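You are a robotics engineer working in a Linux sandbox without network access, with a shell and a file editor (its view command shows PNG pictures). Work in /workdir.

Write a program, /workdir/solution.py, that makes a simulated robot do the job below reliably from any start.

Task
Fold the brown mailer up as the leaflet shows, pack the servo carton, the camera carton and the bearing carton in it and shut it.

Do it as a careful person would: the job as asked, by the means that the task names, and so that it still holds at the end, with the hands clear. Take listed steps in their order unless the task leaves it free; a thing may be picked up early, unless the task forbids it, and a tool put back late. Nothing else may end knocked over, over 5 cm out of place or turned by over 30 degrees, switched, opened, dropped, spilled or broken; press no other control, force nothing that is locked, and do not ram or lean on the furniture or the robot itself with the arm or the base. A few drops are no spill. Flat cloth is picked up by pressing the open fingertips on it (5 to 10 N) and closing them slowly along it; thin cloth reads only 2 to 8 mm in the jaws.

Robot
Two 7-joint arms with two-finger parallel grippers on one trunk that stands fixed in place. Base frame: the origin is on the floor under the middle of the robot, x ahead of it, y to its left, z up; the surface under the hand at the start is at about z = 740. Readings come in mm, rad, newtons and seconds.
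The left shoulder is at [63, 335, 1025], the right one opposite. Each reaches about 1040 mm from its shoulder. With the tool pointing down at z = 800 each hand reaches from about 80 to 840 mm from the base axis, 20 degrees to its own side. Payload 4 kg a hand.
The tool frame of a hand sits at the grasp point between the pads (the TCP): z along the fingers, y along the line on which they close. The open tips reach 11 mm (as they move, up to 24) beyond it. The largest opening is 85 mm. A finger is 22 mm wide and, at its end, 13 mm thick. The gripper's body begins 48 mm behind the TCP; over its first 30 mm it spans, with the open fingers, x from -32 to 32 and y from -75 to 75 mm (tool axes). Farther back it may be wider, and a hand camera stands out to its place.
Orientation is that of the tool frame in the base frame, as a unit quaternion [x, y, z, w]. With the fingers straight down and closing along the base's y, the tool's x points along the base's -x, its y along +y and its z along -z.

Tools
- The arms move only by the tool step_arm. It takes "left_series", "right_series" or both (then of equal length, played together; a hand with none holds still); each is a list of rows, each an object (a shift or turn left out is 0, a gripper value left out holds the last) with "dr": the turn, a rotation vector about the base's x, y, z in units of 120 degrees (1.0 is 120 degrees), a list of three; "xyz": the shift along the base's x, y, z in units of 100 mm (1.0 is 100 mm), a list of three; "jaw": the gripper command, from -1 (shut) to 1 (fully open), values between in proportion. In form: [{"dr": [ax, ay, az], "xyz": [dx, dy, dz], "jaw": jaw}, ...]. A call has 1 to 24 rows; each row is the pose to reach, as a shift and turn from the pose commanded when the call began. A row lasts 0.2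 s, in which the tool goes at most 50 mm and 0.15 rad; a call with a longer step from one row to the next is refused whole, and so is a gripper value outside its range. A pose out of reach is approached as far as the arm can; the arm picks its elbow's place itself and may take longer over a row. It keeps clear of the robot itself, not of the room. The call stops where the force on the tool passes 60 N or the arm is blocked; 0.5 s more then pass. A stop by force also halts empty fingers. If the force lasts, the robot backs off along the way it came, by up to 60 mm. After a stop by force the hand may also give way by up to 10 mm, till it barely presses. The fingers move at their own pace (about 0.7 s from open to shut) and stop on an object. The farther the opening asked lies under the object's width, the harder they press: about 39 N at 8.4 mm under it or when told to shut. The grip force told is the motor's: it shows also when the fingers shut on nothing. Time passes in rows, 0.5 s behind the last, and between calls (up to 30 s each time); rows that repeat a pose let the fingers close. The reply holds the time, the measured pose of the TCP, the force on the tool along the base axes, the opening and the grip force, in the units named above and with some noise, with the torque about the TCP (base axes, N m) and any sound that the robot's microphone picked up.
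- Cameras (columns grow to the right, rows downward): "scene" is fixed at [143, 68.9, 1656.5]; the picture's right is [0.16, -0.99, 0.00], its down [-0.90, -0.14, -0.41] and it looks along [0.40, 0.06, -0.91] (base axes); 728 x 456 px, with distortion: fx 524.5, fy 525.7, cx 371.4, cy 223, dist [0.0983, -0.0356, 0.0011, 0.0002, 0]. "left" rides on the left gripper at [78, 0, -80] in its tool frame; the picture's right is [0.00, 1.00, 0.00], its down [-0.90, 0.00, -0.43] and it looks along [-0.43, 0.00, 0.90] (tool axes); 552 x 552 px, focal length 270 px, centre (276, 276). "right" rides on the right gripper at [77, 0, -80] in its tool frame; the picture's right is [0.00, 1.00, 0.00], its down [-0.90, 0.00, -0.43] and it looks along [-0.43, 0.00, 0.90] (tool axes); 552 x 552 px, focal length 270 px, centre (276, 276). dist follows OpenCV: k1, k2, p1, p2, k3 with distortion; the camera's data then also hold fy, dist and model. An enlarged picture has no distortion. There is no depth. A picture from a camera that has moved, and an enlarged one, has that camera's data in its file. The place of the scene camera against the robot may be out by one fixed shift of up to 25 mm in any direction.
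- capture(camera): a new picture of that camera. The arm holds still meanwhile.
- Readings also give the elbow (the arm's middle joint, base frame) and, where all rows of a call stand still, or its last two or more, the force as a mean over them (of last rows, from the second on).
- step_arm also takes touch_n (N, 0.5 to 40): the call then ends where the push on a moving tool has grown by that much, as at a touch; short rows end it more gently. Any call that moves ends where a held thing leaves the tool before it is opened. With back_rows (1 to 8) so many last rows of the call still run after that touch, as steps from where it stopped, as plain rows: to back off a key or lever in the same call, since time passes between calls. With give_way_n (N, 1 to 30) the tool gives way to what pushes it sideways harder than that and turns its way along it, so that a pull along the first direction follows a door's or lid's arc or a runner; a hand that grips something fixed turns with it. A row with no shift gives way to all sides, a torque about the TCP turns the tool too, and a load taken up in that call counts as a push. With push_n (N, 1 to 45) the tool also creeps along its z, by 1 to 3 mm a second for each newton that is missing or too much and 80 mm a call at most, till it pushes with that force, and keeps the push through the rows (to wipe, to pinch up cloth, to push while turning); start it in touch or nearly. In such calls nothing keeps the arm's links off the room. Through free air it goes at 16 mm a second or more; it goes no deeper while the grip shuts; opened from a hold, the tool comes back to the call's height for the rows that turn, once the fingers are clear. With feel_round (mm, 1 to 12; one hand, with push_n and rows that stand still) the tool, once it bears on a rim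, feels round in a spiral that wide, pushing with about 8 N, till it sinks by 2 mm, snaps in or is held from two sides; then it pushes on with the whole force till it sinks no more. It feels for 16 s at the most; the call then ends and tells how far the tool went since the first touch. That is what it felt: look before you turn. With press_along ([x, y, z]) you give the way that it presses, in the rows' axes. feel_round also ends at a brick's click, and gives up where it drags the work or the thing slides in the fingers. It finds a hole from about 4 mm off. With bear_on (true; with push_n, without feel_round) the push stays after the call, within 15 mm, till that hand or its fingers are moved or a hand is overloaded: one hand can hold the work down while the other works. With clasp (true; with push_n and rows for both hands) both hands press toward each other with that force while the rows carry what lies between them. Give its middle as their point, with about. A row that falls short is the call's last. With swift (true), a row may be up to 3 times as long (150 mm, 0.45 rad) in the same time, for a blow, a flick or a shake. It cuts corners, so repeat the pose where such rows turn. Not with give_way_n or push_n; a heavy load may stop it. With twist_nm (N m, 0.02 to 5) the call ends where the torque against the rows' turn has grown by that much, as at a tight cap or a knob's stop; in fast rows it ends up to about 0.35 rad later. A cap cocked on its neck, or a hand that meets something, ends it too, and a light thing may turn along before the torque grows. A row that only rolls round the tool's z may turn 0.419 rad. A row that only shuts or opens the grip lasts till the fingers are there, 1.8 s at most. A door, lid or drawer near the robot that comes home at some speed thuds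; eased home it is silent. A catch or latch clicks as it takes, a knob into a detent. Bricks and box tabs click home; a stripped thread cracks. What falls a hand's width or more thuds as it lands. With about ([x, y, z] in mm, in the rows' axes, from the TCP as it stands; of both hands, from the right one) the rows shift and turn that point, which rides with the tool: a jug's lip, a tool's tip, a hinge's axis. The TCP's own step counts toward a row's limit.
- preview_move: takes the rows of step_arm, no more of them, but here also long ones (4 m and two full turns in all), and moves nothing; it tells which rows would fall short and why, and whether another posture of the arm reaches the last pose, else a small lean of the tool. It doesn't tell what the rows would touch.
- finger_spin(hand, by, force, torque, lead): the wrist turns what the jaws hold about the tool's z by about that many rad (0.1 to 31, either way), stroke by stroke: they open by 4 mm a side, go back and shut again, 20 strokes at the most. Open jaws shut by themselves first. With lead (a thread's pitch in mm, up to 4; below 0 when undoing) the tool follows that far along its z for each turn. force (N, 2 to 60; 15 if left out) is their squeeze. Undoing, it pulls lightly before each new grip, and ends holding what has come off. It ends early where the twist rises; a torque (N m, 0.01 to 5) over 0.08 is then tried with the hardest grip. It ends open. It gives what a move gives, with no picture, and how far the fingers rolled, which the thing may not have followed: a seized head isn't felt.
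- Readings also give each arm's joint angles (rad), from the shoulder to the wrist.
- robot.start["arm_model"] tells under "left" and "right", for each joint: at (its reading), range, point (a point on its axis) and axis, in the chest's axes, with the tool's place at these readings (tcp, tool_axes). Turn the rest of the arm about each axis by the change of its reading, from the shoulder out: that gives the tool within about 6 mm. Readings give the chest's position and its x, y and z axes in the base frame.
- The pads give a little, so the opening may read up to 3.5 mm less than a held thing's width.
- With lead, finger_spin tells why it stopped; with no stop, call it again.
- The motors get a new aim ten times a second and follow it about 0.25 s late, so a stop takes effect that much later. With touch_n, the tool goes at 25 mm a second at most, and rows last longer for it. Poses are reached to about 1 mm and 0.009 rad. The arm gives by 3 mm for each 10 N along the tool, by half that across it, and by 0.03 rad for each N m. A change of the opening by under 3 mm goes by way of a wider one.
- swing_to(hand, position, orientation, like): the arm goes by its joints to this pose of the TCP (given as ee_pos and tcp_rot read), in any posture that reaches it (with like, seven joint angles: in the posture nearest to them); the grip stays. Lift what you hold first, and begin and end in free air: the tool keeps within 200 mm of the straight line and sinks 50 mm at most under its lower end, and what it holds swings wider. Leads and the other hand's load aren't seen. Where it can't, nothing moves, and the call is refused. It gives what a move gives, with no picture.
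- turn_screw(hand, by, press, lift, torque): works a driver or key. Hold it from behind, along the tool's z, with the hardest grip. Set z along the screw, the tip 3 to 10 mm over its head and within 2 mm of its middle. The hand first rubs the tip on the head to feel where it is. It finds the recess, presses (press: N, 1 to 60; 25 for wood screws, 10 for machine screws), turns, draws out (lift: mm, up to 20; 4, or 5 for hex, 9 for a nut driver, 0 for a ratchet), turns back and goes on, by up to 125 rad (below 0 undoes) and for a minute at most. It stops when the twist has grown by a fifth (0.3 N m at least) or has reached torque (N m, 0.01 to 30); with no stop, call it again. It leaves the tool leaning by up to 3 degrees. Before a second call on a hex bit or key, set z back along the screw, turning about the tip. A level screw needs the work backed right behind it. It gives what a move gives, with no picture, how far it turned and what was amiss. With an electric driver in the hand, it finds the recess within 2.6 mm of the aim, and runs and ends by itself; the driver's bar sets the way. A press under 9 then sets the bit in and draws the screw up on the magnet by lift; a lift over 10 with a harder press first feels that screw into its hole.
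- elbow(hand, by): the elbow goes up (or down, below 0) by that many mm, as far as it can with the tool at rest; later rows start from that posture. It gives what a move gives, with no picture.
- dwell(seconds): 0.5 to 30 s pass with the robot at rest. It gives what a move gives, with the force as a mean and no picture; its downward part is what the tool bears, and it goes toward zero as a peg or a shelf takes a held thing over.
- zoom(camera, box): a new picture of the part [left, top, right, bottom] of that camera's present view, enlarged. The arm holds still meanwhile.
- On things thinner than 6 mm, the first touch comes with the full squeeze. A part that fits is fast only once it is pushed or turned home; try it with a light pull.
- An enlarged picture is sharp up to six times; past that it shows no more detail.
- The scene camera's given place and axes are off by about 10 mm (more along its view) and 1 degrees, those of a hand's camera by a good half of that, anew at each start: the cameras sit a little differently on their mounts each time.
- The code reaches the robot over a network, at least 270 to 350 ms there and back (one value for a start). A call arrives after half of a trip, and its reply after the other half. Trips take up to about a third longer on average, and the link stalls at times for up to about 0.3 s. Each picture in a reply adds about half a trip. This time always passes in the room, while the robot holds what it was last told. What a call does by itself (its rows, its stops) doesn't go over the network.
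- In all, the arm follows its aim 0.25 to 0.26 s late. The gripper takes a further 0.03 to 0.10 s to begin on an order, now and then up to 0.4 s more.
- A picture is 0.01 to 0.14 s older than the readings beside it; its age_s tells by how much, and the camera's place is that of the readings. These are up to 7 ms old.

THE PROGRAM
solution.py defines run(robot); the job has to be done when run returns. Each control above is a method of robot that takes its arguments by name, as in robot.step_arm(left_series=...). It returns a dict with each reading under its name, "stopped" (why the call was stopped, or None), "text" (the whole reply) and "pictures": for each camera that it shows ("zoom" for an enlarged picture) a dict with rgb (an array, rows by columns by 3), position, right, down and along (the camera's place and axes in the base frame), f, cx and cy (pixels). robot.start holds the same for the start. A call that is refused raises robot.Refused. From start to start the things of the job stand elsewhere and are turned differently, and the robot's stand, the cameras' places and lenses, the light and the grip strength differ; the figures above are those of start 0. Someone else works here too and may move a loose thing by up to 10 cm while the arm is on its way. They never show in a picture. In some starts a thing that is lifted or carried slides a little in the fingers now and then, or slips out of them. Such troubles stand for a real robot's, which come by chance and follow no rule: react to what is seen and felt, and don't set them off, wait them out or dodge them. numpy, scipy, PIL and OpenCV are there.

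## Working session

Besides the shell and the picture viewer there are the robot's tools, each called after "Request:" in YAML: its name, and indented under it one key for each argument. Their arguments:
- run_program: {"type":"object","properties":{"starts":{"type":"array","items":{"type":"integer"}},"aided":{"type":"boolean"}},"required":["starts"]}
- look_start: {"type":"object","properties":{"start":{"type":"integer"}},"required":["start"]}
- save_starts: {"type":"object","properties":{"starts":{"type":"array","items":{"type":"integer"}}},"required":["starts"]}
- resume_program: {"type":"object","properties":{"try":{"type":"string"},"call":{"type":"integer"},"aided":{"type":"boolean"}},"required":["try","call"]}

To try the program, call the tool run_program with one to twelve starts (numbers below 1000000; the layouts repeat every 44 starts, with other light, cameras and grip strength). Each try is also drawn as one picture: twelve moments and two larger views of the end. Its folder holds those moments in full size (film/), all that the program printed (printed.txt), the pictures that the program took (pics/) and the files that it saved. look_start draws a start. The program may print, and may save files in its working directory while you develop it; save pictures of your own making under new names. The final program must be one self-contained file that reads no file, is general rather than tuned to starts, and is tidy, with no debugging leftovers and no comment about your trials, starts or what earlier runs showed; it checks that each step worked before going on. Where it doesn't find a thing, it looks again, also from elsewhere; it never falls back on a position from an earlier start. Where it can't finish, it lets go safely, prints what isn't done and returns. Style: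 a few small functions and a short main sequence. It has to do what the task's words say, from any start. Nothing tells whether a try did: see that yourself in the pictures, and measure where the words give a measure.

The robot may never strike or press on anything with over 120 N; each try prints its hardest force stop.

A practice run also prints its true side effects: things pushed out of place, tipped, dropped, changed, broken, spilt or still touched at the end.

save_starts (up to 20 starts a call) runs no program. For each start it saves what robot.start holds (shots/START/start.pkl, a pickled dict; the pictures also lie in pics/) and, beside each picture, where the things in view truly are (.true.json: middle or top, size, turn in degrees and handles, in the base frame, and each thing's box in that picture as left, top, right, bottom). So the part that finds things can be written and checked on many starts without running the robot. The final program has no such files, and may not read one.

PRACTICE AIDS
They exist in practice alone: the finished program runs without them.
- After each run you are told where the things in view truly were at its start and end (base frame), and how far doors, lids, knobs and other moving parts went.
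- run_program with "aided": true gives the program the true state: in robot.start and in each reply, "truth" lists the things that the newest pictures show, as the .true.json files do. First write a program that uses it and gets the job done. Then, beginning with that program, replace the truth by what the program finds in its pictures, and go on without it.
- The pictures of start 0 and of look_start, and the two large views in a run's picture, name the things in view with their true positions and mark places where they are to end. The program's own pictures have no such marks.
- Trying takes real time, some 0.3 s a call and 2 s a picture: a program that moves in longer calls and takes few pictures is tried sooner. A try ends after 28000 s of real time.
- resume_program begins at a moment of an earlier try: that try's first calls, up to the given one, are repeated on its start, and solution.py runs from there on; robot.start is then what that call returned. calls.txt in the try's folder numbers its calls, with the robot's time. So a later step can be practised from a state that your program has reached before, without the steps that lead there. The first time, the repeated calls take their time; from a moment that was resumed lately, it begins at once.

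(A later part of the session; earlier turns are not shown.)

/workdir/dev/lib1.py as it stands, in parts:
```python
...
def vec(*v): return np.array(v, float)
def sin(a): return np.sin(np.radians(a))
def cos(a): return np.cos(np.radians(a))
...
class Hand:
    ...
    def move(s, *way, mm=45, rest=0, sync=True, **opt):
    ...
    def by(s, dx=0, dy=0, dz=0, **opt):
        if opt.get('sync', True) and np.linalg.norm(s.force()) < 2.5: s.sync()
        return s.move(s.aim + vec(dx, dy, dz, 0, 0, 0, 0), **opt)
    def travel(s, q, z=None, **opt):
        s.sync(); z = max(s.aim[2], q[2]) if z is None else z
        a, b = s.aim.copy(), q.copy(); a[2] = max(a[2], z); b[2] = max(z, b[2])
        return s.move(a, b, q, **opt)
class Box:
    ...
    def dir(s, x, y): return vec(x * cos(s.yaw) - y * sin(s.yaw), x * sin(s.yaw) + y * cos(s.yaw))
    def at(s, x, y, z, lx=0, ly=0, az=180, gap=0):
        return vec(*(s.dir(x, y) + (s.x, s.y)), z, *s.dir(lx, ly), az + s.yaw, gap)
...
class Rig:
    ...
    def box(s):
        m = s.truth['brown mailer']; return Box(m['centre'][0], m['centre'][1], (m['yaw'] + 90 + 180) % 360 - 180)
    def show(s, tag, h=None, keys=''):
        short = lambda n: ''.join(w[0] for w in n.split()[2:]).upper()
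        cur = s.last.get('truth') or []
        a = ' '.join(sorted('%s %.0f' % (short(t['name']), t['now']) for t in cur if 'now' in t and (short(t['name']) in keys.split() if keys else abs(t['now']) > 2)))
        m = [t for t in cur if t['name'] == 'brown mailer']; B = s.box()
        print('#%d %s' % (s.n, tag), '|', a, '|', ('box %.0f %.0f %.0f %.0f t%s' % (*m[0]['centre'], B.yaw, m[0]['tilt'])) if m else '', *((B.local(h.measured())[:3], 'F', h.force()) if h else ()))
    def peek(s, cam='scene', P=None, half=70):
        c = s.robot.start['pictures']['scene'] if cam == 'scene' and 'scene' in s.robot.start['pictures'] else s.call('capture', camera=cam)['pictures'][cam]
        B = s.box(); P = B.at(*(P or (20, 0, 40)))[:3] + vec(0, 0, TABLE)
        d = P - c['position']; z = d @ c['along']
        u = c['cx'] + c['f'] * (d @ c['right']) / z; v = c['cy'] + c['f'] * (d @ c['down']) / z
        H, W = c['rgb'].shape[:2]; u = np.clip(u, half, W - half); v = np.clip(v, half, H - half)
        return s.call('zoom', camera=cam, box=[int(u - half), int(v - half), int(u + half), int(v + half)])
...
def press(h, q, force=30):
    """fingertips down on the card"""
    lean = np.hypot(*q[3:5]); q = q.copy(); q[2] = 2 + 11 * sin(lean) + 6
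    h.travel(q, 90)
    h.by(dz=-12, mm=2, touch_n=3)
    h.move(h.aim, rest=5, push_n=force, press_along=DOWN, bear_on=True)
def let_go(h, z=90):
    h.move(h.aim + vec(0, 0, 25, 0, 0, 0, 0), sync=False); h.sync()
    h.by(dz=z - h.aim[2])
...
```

```bash
cd /workdir; ls; ls dev runs | head -100; cat dev/lib1.py; cat dev/e5.py
```

```text
dev
pics
runs
shots
solution.py
start0
dev:
blank.png
e1.py
e2.py
e3.py
e4.py
e5.py
leaf.png
lib0.py
lib1.py
p
rect.png
rect.py
s.png
sheet.py
sheet0.png
sheet1.png
sheet2.png
sheet3.png
summ.py
util.py

runs:
004_start0
005_start0
006_start21
007_start21
008_start21
009_start21
010_start21
011_start21
012_start21
013_start21
014_start21
015_start21
016_start21
017_start21
018_start21
019_start21
020_start21
021_start21
022_start21
023_start21
024_start21
025_start21
import numpy as np
from scipy.spatial.transform import Rotation as Rot
np.set_printoptions(precision=1, suppress=True, linewidth=200)
TABLE = 740.0
SIDE = {'left': 1, 'right': -1}
OTHER = {'left': 'right', 'right': 'left'}
def vec(*v): return np.array(v, float)
def sin(a): return np.sin(np.radians(a))
def cos(a): return np.cos(np.radians(a))
def turn(v): return Rot.from_rotvec(np.radians(v)).as_matrix()
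def attitude(lx, ly, az):
    return turn([-ly, lx, 0]) @ turn([0, 0, az]) @ np.diag([1., -1, -1])
def tip_len(opening): return np.interp(opening, [0, 21, 43, 64, 85], [24.1, 24.1, 22, 17.9, 11.2])
def pose(x, y, z, lx=0, ly=0, az=180, gap=0): return vec(x, y, z, lx, ly, az, gap)
class Hand:
    """poses: tip x,y,z (z above table), lean x, lean y, camera azimuth, opening"""
    def __init__(s, rig, name):
        s.rig, s.name, s.side = rig, name, SIDE[name]
        s.gap = 85.
        s.sync()
    def read(s, key): return s.rig.last[s.name + '_' + key]
    def tcp(s): return vec(*s.read('ee_pos')), Rot.from_quat(s.read('tcp_rot')).as_matrix()
    def wrap(s, az): return s.side * ((s.side * az + 225) % 360 - 225)
    def measured(s):
        p, R = s.tcp(); up = -R[:, 2]
        lean = up[:2] / max(np.hypot(*up[:2]), 1e-9) * np.degrees(np.arctan2(np.hypot(*up[:2]), up[2]))
        x = turn([-lean[1], lean[0], 0]).T @ R[:, 0]
        tip = p + R[:, 2] * tip_len(s.gap) - vec(0, 0, TABLE)
        return vec(*tip, *lean, s.wrap(np.degrees(np.arctan2(x[1], x[0]))), s.gap)
    def sync(s): s.aim = s.measured()
    def force(s): return vec(*(s.rig.last.get(s.name + '_mean force') or s.read('wrist_force')))
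    def frame(s, q):
        R = attitude(*q[3:6]); return q[:3] + vec(0, 0, TABLE) - R[:, 2] * tip_len(q[6]), R
    def move(s, *way, mm=45, rest=0, sync=True, **opt):
        if sync and np.linalg.norm(s.force()) < 2.5: s.sync()
        rows, a = [], s.aim
        for b in way:
            b = b.copy(); b[5] = s.wrap(b[5]); d = b - a
            n = int(max(np.linalg.norm(s.frame(b)[0]-s.frame(a)[0]) / mm, (np.hypot(*d[3:5]) + abs(d[5])) / 8)) + 1
            rows += [a + d * k / n for k in range(1, n + 1)]; a = b
        rows += [a] * rest
        for i in range(0, len(rows), 24):
            p0, R0 = s.frame(s.aim); series = []
            for q in rows[i:i + 24]:
                p, R = s.frame(q)
                series.append({'xyz': list((p - p0) / 100), 'jaw': float(np.clip(q[6] / 42.5 - 1, -1, 1)),
                               'dr': list(Rot.from_matrix(R @ R0.T).as_rotvec(degrees=True) / 120)})
            r = s.rig.call('step_arm', **{s.name + '_series': series}, **opt)
            s.aim, s.gap = q, q[6]
            if r['stopped']:
                s.sync()
                if 'as was asked' not in r['stopped'] and 'held thing' not in r['stopped']: print('STOP', s.name, r['stopped'][:150])
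                return True
        e = s.measured() - s.aim
        if np.linalg.norm(s.force()) < 2.5 and 'push_n' not in opt and (np.linalg.norm(e[:3]) > 4 or abs(e[3:6]).max() > 3): print('SHORT', s.name, s.aim, e)
        return False
    def by(s, dx=0, dy=0, dz=0, **opt):
        if opt.get('sync', True) and np.linalg.norm(s.force()) < 2.5: s.sync()
        return s.move(s.aim + vec(dx, dy, dz, 0, 0, 0, 0), **opt)
    def travel(s, q, z=None, **opt):
        s.sync(); z = max(s.aim[2], q[2]) if z is None else z
        a, b = s.aim.copy(), q.copy(); a[2] = max(a[2], z); b[2] = max(z, b[2])
        return s.move(a, b, q, **opt)
class Box:
    def __init__(s, x, y, yaw): s.x, s.y, s.yaw = x, y, yaw
    def dir(s, x, y): return vec(x * cos(s.yaw) - y * sin(s.yaw), x * sin(s.yaw) + y * cos(s.yaw))
    def at(s, x, y, z, lx=0, ly=0, az=180, gap=0):
        return vec(*(s.dir(x, y) + (s.x, s.y)), z, *s.dir(lx, ly), az + s.yaw, gap)
    def local(s, q):
        b = Box(0, 0, -s.yaw); return vec(*b.dir(q[0] - s.x, q[1] - s.y), q[2], *b.dir(*q[3:5]), q[5] - s.yaw, q[6])
class Rig:
    def __init__(s, robot):
        s.robot, s.last, s.truth, s.n = robot, robot.start, {}, 0
        s.note(robot.start)
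        s.left, s.right = Hand(s, 'left'), Hand(s, 'right')
        for h in (s.left, s.right):
            h.gap = h.read('opening') if h.read('grip_force') < 5 else 0; h.sync()
    def note(s, r):
        for t in r.get('truth') or []: s.truth[t['name']] = t
    def call(s, name, **kw):
        s.last = getattr(s.robot, name)(**kw); s.note(s.last); s.n += 1; return s.last
    def box(s):
        m = s.truth['brown mailer']; return Box(m['centre'][0], m['centre'][1], (m['yaw'] + 90 + 180) % 360 - 180)
    def show(s, tag, h=None, keys=''):
        short = lambda n: ''.join(w[0] for w in n.split()[2:]).upper()
        cur = s.last.get('truth') or []
        a = ' '.join(sorted('%s %.0f' % (short(t['name']), t['now']) for t in cur if 'now' in t and (short(t['name']) in keys.split() if keys else abs(t['now']) > 2)))
        m = [t for t in cur if t['name'] == 'brown mailer']; B = s.box()
        print('#%d %s' % (s.n, tag), '|', a, '|', ('box %.0f %.0f %.0f %.0f t%s' % (*m[0]['centre'], B.yaw, m[0]['tilt'])) if m else '', *((B.local(h.measured())[:3], 'F', h.force()) if h else ()))
    def peek(s, cam='scene', P=None, half=70):
        c = s.robot.start['pictures']['scene'] if cam == 'scene' and 'scene' in s.robot.start['pictures'] else s.call('capture', camera=cam)['pictures'][cam]
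        B = s.box(); P = B.at(*(P or (20, 0, 40)))[:3] + vec(0, 0, TABLE)
        d = P - c['position']; z = d @ c['along']
        u = c['cx'] + c['f'] * (d @ c['right']) / z; v = c['cy'] + c['f'] * (d @ c['down']) / z
        H, W = c['rgb'].shape[:2]; u = np.clip(u, half, W - half); v = np.clip(v, half, H - half)
        return s.call('zoom', camera=cam, box=[int(u - half), int(v - half), int(u + half), int(v + half)])
DOWN = [0, 0, -1]
def press(h, q, force=30):
    """fingertips down on the card"""
    lean = np.hypot(*q[3:5]); q = q.copy(); q[2] = 2 + 11 * sin(lean) + 6
    h.travel(q, 90)
    h.by(dz=-12, mm=2, touch_n=3)
    h.move(h.aim, rest=5, push_n=force, press_along=DOWN, bear_on=True)
def let_go(h, z=90):
    h.move(h.aim + vec(0, 0, 25, 0, 0, 0, 0), sync=False); h.sync()
    h.by(dz=z - h.aim[2])
def lift_edge(g, h, B, out, hinge, length, along, az, top=60, push=15):
    """out: unit (x, y) from the hinge to the free edge"""
    out = vec(*out); side = vec(-out[1], out[0]) * along
    h.travel(B.at(*(out * (hinge + length + 18) + side), 6, 0, 0, az), 90)
    h.by(dz=-10, mm=1.5, touch_n=5); g.show('table', h)
    h.by(dz=0.3, sync=False)
    d = B.dir(*out)
    h.by(*(-d * 14), mm=1, touch_n=2); g.show('edge', h)
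    q0 = h.aim.copy()
    def arc(a, f): return q0 + vec(*(-d * (length * (1 - cos(a)) + f * cos(a))), (length - .3 * f) * sin(a) - .5, 0, 0, 0, 0)
    h.move(arc(0, push), mm=4, rest=2, sync=False); g.show('pre', h)
    h.move(*[arc(a, push) for a in np.arange(3, top + 1, 3)], sync=False); g.show('lift', h)
    h.move(arc(top, -5), arc(top - 30, -25), sync=False); h.sync(); g.show('rel', h)
def sweep_way(B, out, hinge, length, along, az, lean, overlap, angles):
    out = vec(*out); side = vec(-out[1], out[0]) * along; way = []
    for a in angles:
        r = length - overlap
        u = r * cos(a) + sin(a) + overlap * max(cos(a + lean), 0) / cos(lean); z = 1 + r * sin(a) - cos(a)
        way.append(B.at(*(out * (hinge + u + 11 * cos(lean)) + side), z - 11 * sin(lean), *(out * lean), az))
    return way

def raise_back(g, h, B, y=-20):
    K='L BW TF LBE RBE'
    h.travel(B.at(238, y, 11, 0, 0, 90, 60), 100)
    h.move(B.at(211.4, y, 28, 0, 0, 90, 60), mm=5); g.show('in', h, K)
    h.move(B.at(211.4, y, 28, 0, 0, 90, 0), rest=3, sync=False); g.show('pinch', h, K)
    def P(a, gap=0):
        lean = -np.clip((a - 85) / 2.2, 0, 26); r = 160.2 + np.interp(a, [0, 10, 45], [0, 2, 0])
        return B.at(51 + r * cos(a) + 27 * sin(lean), y, 1 + r * sin(a) + 27 * cos(lean), lean, 0, 90, gap)
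    a0=0
    for a in (10,20,40,65,90,120,135,142,105,144,105,145,88):
        h.move(*[P(b) for b in np.linspace(a0,a,int(abs(a-a0)/7)+2)[1:]], sync=False); g.show('arc %d'%a, h, K); a0=a
    h.move(P(88, 60), rest=2); h.by(dz=45); g.show('rel', h, K)
def fold_front(g, h, B, y=-45):
    K='FW LFE RFE'
    W=lambda *a: sweep_way(B,(-1,0),51,61,-y,180,0,15,a)
    q=W(22)[0]; h.travel(q-vec(8,0,0,0,0,0,0),100)
    h.move(*W(*range(24,91,6))); g.show('90',h,K)
    h.move(*W(*range(96,143,6)),sync=False); g.show('138',h,K)
    for a in (143,143):
        h.move(*W(125,110,95,110,125,135,a),rest=1,sync=False); g.show(a,h,K)
    h.move(*W(125,110,95,80,70),sync=False); h.by(dz=60); g.show('rel',h,K)
def run(robot):
    g=Rig(robot); L,R=g.left,g.right; B=g.box()
    R.move(pose(350,-150,250))
    press(L,B.at(35,0,0,0,0,0,70),12); g.show('press',L)
    T=Box(410,150,0); q=T.at(35,0,0,0,0,0,70); q[2]=L.aim[2]
    L.move(q,mm=8,sync=False,push_n=12,press_along=DOWN); g.show('drag',L)
    L.move(L.aim,rest=8,sync=False,push_n=30,press_along=DOWN,bear_on=True); g.show('hold',L)
    B=g.box()
    lift_edge(g,R,B,(-1,0),51,61,30,180); g.show('holder',L)
    R.travel(B.at(-120,-200,120))
    let_go(L); g.show('free')
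    B=g.box()
    L.travel(B.at(260,100,100))
    press(R,B.at(20,0,0,0,0,180,70)); g.show('hold',R)
    B=g.box()
    lift_edge(g,L,B,(1,0),211.4,54.6,0,180); g.show('holder',R)
    L.by(dz=60)
    let_go(R)
    press(R,B.at(0,-180,0,0,-15,-90,65)); g.show('hold',R)
    B=g.box()
    raise_back(g,L,B)
    L.travel(B.at(-130,0,150),270)
    fold_front(g,L,g.box())
    g.peek()
```

View /workdir/dev/leaf.png

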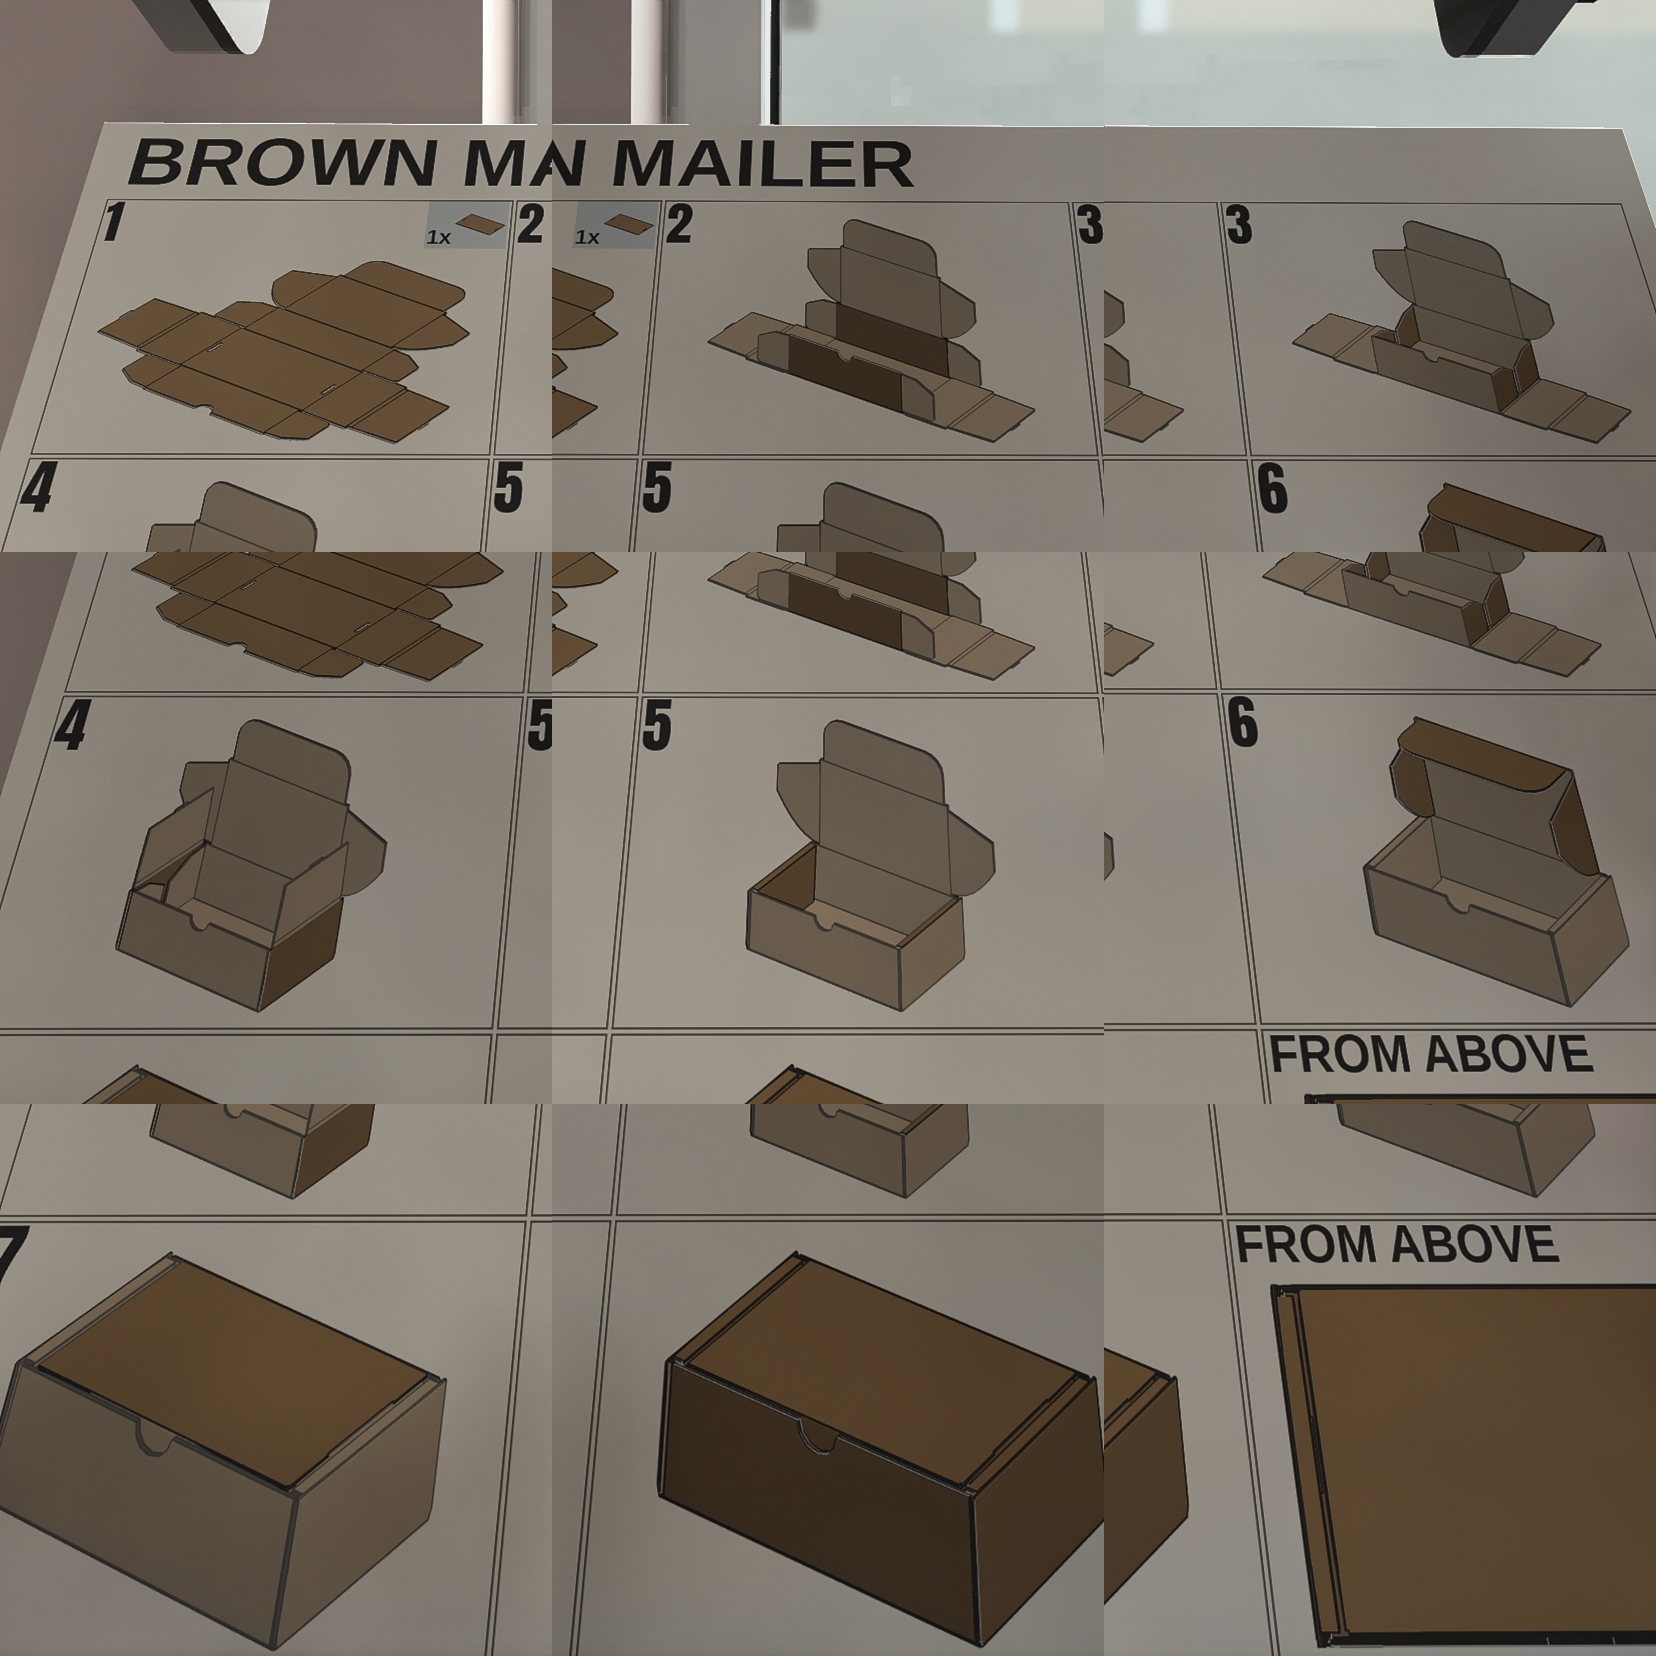

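```bash
cd /workdir; ls runs/025_start21 runs/025_start21/*/ ; cat runs/025_start21/printed.txt; tail -8 runs/025_start21/calls.txt | cut -c1-200; cat dev/sheet.py dev/util.py dev/p
```

```text
runs/025_start21:
calls.txt
film
film.png
pics
printed.txt
solution.py

runs/025_start21/film/:
00_0s.png
01_13s.png
02_27s.png
03_42s.png
04_54s.png
05_67s.png
06_84s.png
07_98s.png
08_110s.png
09_124s.png
10_142s.png
11_158s.png

runs/025_start21/pics/:
000_left.json
000_left.png
000_right.json
000_right.png
000_scene.json
000_scene.png
086_zoom.json
086_zoom.png
#5 press |  | box 456 126 741 -2 t0 [34.5 -0.5  2.4] F [-3.1  1.5 11.3]
#6 drag |  | box 438 132 741 -1 t0 [35.   3.2  2.9] F [-0.3  0.2  1.6]
#7 hold |  | box 438 132 741 -1 t0 [35.5  2.7  1.2] F [-6.5  2.2 25.4]
#9 table |  | box 438 132 741 -1 t0 [-129.3  -30.9   -0.2] F [-0.1  0.3  0.6]
#11 edge |  | box 438 132 741 -1 t0 [-126.5  -30.2    0. ] F [-0.1  0.   0.4]
#12 pre |  | box 443 132 741 -1 t0 [-121.9  -30.2   -0.1] F [-9.3 -1.4  3.6]
#13 lift | FW 57 | box 444 131 741 -1 t0 [-96.1 -29.1  49.3] F [-2.9 -0.4  1.7]
#14 rel | FW 25 | box 444 131 741 -1 t0 [-145.4  -29.1   34.9] F [ 0.2 -0.5  0.8]
#14 holder | FW 25 | box 444 131 741 -1 t0 [35.1  4.   0.7] F [-0.7  4.  31.4]
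#17 free | FW 25 | box 443 132 741 -1 t0
#22 hold | FW 25 | box 443 132 741 -1 t0 [19.7  1.9  1.1] F [-5.3 -4.4 22. ]
#24 table | FW 25 | box 443 132 741 -1 t0 [284.6   0.   -0.2] F [-0.3  0.1  1.5]
#26 edge | FW 25 | box 444 132 741 -1 t0 [276.7   0.7   0.7] F [ 1.2 -0.1  1.3]
#27 pre | FW 25 TF 3 | box 440 133 741 0 t0 [276.9  -2.    4.2] F [17.6  1.2  0.2]
#28 lift | FW 25 TF 59 | box 440 133 741 0 t0 [250.4  -2.4  47.6] F [6.1 3.3 5.9]
#29 rel | FW 25 TF 26 | box 440 133 741 0 t0 [294.4  -6.2  30.4] F [ 0.5  0.3 -0.1]
#29 holder | FW 25 TF 26 | box 440 133 741 0 t0 [22.3  1.4  0.4] F [-7.3 -3.5 29.4]
#36 hold | FW 25 TF 26 | box 440 133 741 0 t0 [   1.  -181.8    3.8] F [-2.9 -3.9 24. ]
#39 in | BW -0 L 0 RBE 1 TF 53 | box 440 133 741 0 t0 [214.  -20.7  30.7] F [3.9 0.7 1.8]
#40 pinch | BW -0 L 0 RBE 1 TF 90 | box 440 133 741 0 t0 [211.  -20.6  30.2] F [1.5 0.2 3.6]
#41 arc 10 | BW 5 L 5 RBE 1 TF 79 | box 440 133 741 0 t0 [209.4 -20.6  54.6] F [-1.3  1.2 -0.3]
#42 arc 20 | BW 12 L 10 RBE 1 TF 67 | box 440 133 742 0 t0 [202.  -20.3  82.4] F [ 1.1 -0.8 -0.2]
#43 arc 40 | BW 32 L 12 RBE 1 TF 46 | box 440 133 741 0 t0 [173.5 -20.3 131.7] F [1.7 0.1 0.7]
#44 arc 65 | BW 57 L 12 RBE 1 TF 22 | box 439 133 741 0 t0 [119.6 -20.3 173.9] F [1.3 0.6 4.5]
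#45 arc 90 | BW 82 L 12 RBE 1 TF -1 | box 439 133 741 0 t0 [ 50.4 -19.9 189.3] F [0.2 1.6 4.7]
#46 arc 120 | BW 115 L 10 RBE 1 TF -19 | box 439 133 741 0 t0 [-38.5 -20.2 166.2] F [-1.5  1.2  4.7]
#47 arc 135 | BW 131 L 8 RBE 0 TF -26 | box 440 133 741 0 t0 [-75.5 -20.3 138.9] F [-2.  -0.2  3.1]
#48 arc 142 | BW 137 L 10 RBE -1 TF -30 | box 440 133 742 0 t0 [-89.  -20.5 124. ] F [-1.2  0.9  2.7]
#49 arc 105 | BW 103 L 4 RBE -1 TF -8 | box 440 133 741 0 t0 [  3.7 -20.3 184.4] F [-2.3  1.8  6.1]
#50 arc 144 | BW 138 L 11 RBE -2 TF -33 | box 441 133 741 0 t0 [-93.1 -20.3 118.8] F [-1.8  1.9  2.4]
#51 arc 105 | BW 103 L 4 RBE -1 TF -8 | box 441 133 741 0 t0 [  4.1 -20.8 184.9] F [-2.1 -0.3  7.7]
#52 arc 145 | BW 139 L 12 RBE -2 TF -35 | box 441 133 741 0 t0 [-94.5 -20.3 116.8] F [-0.7  0.9  2.4]
#53 arc 88 | BW 86 L 3 RBE -1 TF 2 | box 441 133 741 0 t0 [ 54.8 -21.7 191.2] F [ 0.1 -1.6  6.6]
#55 rel | BW 75 L 1 RBE -1 TF 3 | box 441 134 741 0 t0 [ 53.9 -21.1 231.9] F [-0.5  0.1 -0.6]
#59 90 | FW 88 LFE 0 RFE 1 | box 443 134 741 -1 t0 [-65.8 -45.7  47.8] F [-2.2 -0.7  0.6]
#60 138 | FW 136 LFE -0 RFE -0 | box 443 134 741 -1 t0 [-30.3 -45.3  33.6] F [-0.8  0.   2.5]
#61 143 | FW 140 LFE -3 RFE -3 | box 443 134 741 -1 t0 [-28.7 -45.3  30.9] F [-3.   0.6  4. ]
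#62 143 | FW 140 LFE -3 RFE -3 | box 443 134 741 -1 t0 [-28.2 -45.1  31.2] F [-3.4  0.4  3.3]
#64 rel | FW 77 LFE -1 RFE -1 | box 443 134 741 -1 t0 [-85.6 -45.1 104.1] F [-0.2 -0.3  1.2]
58 144.0 s step_arm
59 147.3 s step_arm
60 149.7 s step_arm
61 152.2 s step_arm
62 154.6 s step_arm
63 156.5 s step_arm
64 157.7 s step_arm
65 158.0 s zoom
import sys,glob
from PIL import Image,ImageDraw
run=sorted(glob.glob('runs/*'))[-1] if sys.argv[1]=='last' else glob.glob('runs/'+sys.argv[1]+'*')[0]
pat=sys.argv[2] if len(sys.argv)>2 else 'zoom'
cols=int(sys.argv[3]) if len(sys.argv)>3 else 3
sz=int(sys.argv[4]) if len(sys.argv)>4 else 450
f=[p for p in sorted(glob.glob(run+'/pics/*.png')) if any(q in p.split('/')[-1] for q in pat.split(',')) and not p.split('/')[-1].startswith('000')]
if len(sys.argv)>5: f=eval('f['+sys.argv[5]+']')
W=Image.new('RGB',(sz*cols,sz*((len(f)+cols-1)//cols)))
for i,p in enumerate(f):
    im=Image.open(p); im.thumbnail((sz,sz)); ImageDraw.Draw(im).text((3,3),p.split('/')[-1][:-4],fill=(255,255,0)); W.paste(im,((i%cols)*sz,(i//cols)*sz))
W.save('dev/s.png'); print(run,len(f))
import json,glob,numpy as np,cv2
from PIL import Image
def load(path):
    c=json.load(open(path.replace('.png','.json')))
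    for k in ('position','right','down','along'): c[k]=np.array(c[k])
    c['rgb']=np.array(Image.open(path).convert('RGB'))
    return c
def proj(c,P):
    d=np.asarray(P,float)-c['position']; z=d@c['along']
    x=(d@c['right'])/z; y=(d@c['down'])/z
    if 'dist' in c:
        k1,k2,p1,p2,k3=c['dist']; r2=x*x+y*y; g=1+k1*r2+k2*r2**2+k3*r2**3
        x,y=x*g+2*p1*x*y+p2*(r2+2*x*x), y*g+p1*(r2+2*y*y)+2*p2*x*y
    return np.stack([c['cx']+c['f']*x, c['cy']+c.get('fy',c['f'])*y],-1)
def rectify(c,o,a,xr,yr,s,z=742):
    xs=np.arange(xr[1],xr[0],-1/s); ys=np.arange(yr[1],yr[0],-1/s)
    X,Y=np.meshgrid(xs,ys,indexing='ij')
    ca,sa=np.cos(a),np.sin(a)
    P=np.stack([o[0]+ca*X-sa*Y,o[1]+sa*X+ca*Y,np.full_like(X,z)],-1)
    uv=(proj(c,P)-.5).astype(np.float32)
    return cv2.remap(c['rgb'],uv[...,0],uv[...,1],cv2.INTER_CUBIC)
#!/bin/bash
r=$(ls -d /workdir/runs/* | sort -V | tail -${1:-1})
for d in $r; do echo "== $d"; cat $d/printed.txt | sed 's/; the commanded pose now lies.*//; s/the force on the tool changed by as much as was asked/touch/' | cut -c1-400; done; date
```

View /workdir/dev/blank.png

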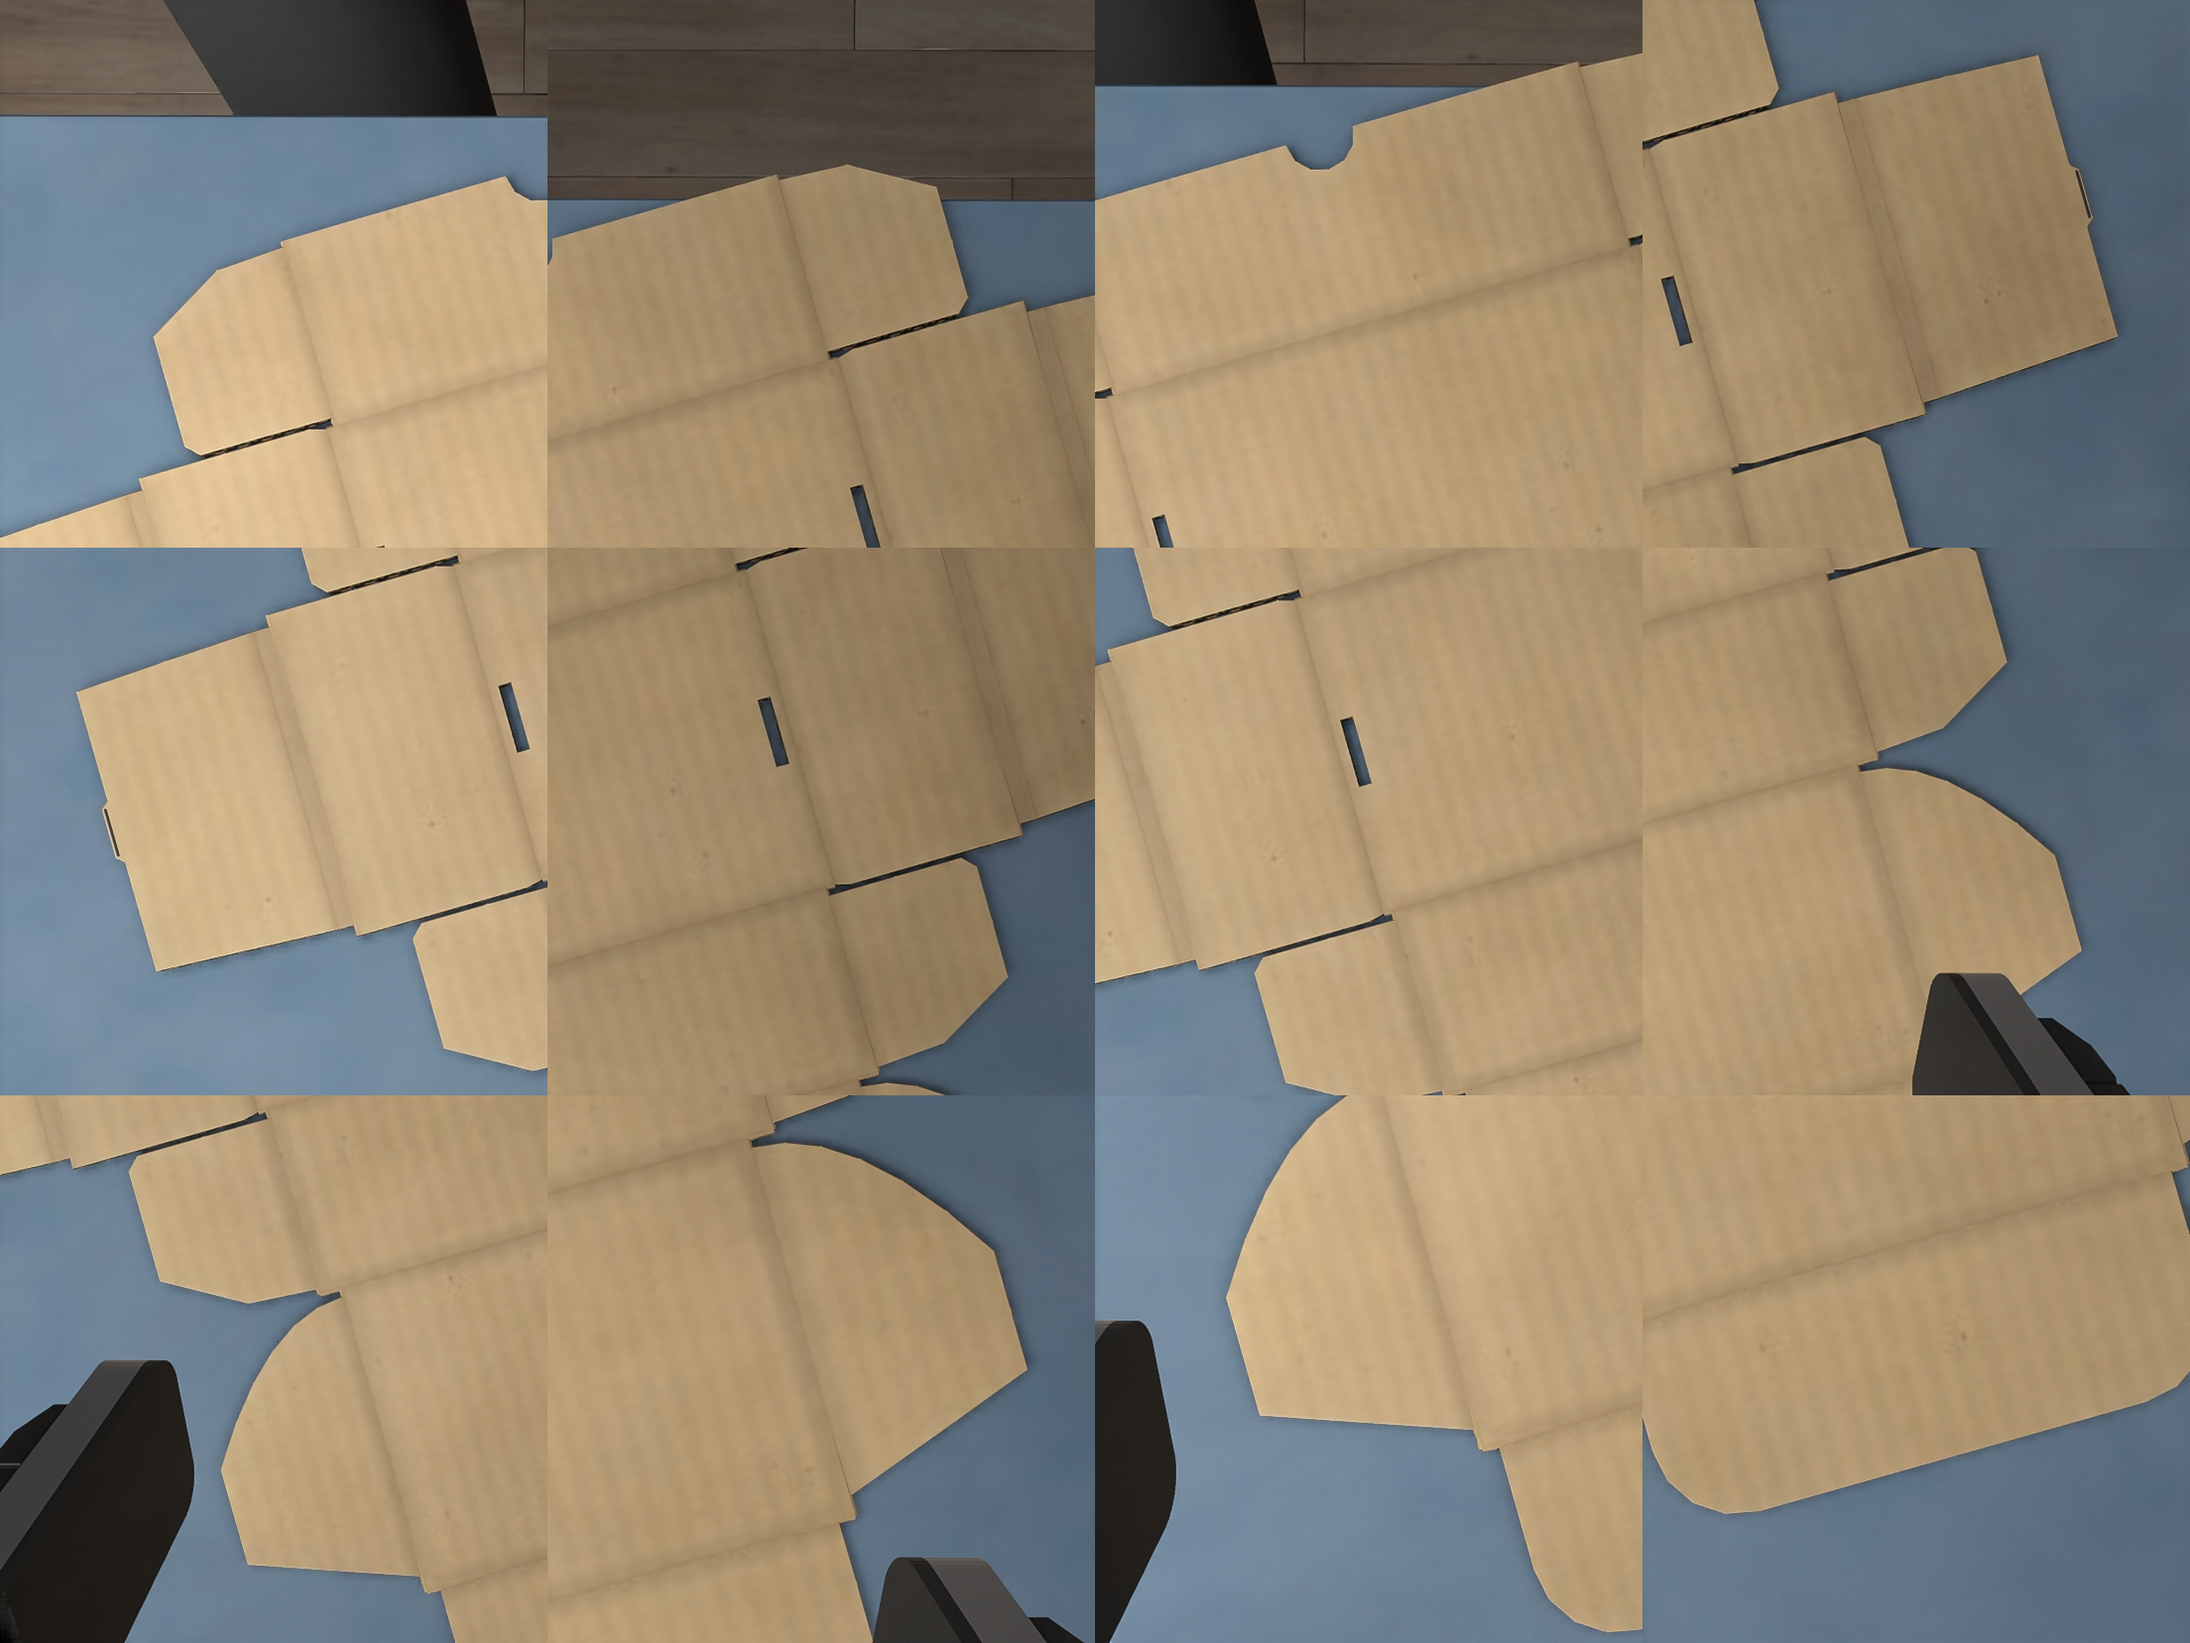

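View /workdir/runs/025_start21/film/11_158s.png

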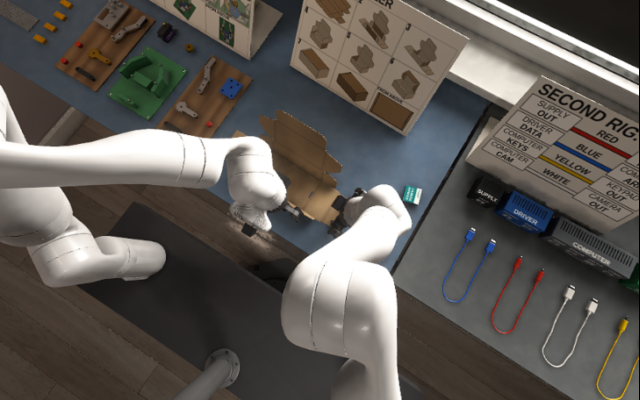

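View /workdir/runs/025_start21/pics/086_zoom.png

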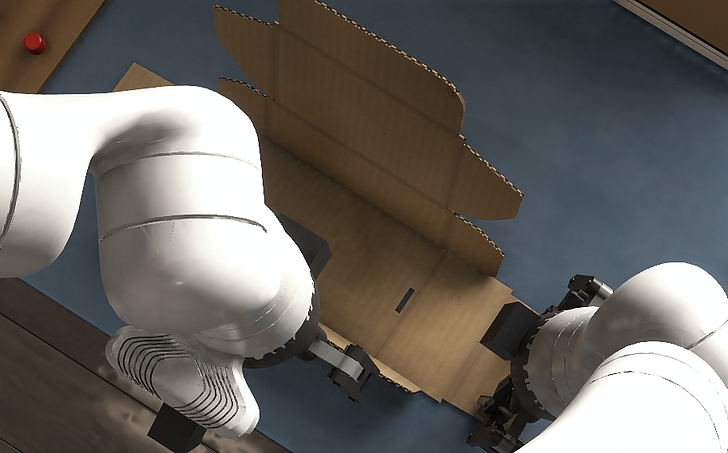

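```bash
cd /workdir; cat >> dev/lib1.py <<'EOF'

def fold_ear(g, h, B, sx, wall=78, top=155, rho=30):
    sy = h.side; K = 'FW BW L ' + ('L' if sy > 0 else 'R') + ('BE' if sx > 0 else 'FE')
    def P(a, back=0):
        inward = vec(-sx * sin(wall), 0, cos(wall))
        c = vec(sx * (51 + 22 * cos(wall)), sy * 84.6, 1 + 22 * sin(wall)) + rho * (cos(a) * vec(0, sy, 0) + sin(a) * inward)
        c += (1 + back) * (sin(a) * vec(0, sy, 0) - cos(a) * inward)
        c += vec(sx * 11 * np.clip(3 * cos(a), -1, 1), sy * 8, 0)
        return B.at(c[0], c[1], 17, 0, sy * 45, 180)
    q = P(0, 18); far = q + vec(*B.dir(0, sy * 50), 30, 0, 0, 0, 0)
    h.travel(far, 110); h.move(q); g.show('behind', h, K)
    a0 = 0
    for a in (30, 90, 130, top):
        h.move(*[P(b) for b in np.linspace(a0, a, int((a - a0) / 8) + 2)], rest=1, sync=False); g.show('ear %d' % a, h, K); a0 = a
    h.move(*[P(b) for b in np.linspace(top, 90, 5)], P(90, 35), sync=False); g.show('rel', h, K)
    h.by(*B.dir(0, sy * 40), 50)
EOF
cat > dev/e6.py <<'EOF'
def run(robot):
    g=Rig(robot); L,R=g.left,g.right; B=g.box()
    L.travel(B.at(-60,200,120,0,20),120)
    let_go(R)
    R.move(B.at(-10,-120,100,0,0,180,60))
    press(R,B.at(-10,-38,0,0,0,180,60)); g.show('hold',R)
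    B=g.box()
    fold_ear(g,L,B,1)
    fold_ear(g,L,g.box(),-1)
    g.peek('left')
EOF
cat dev/lib1.py dev/e6.py > solution.py
```

```text
(no output)
```

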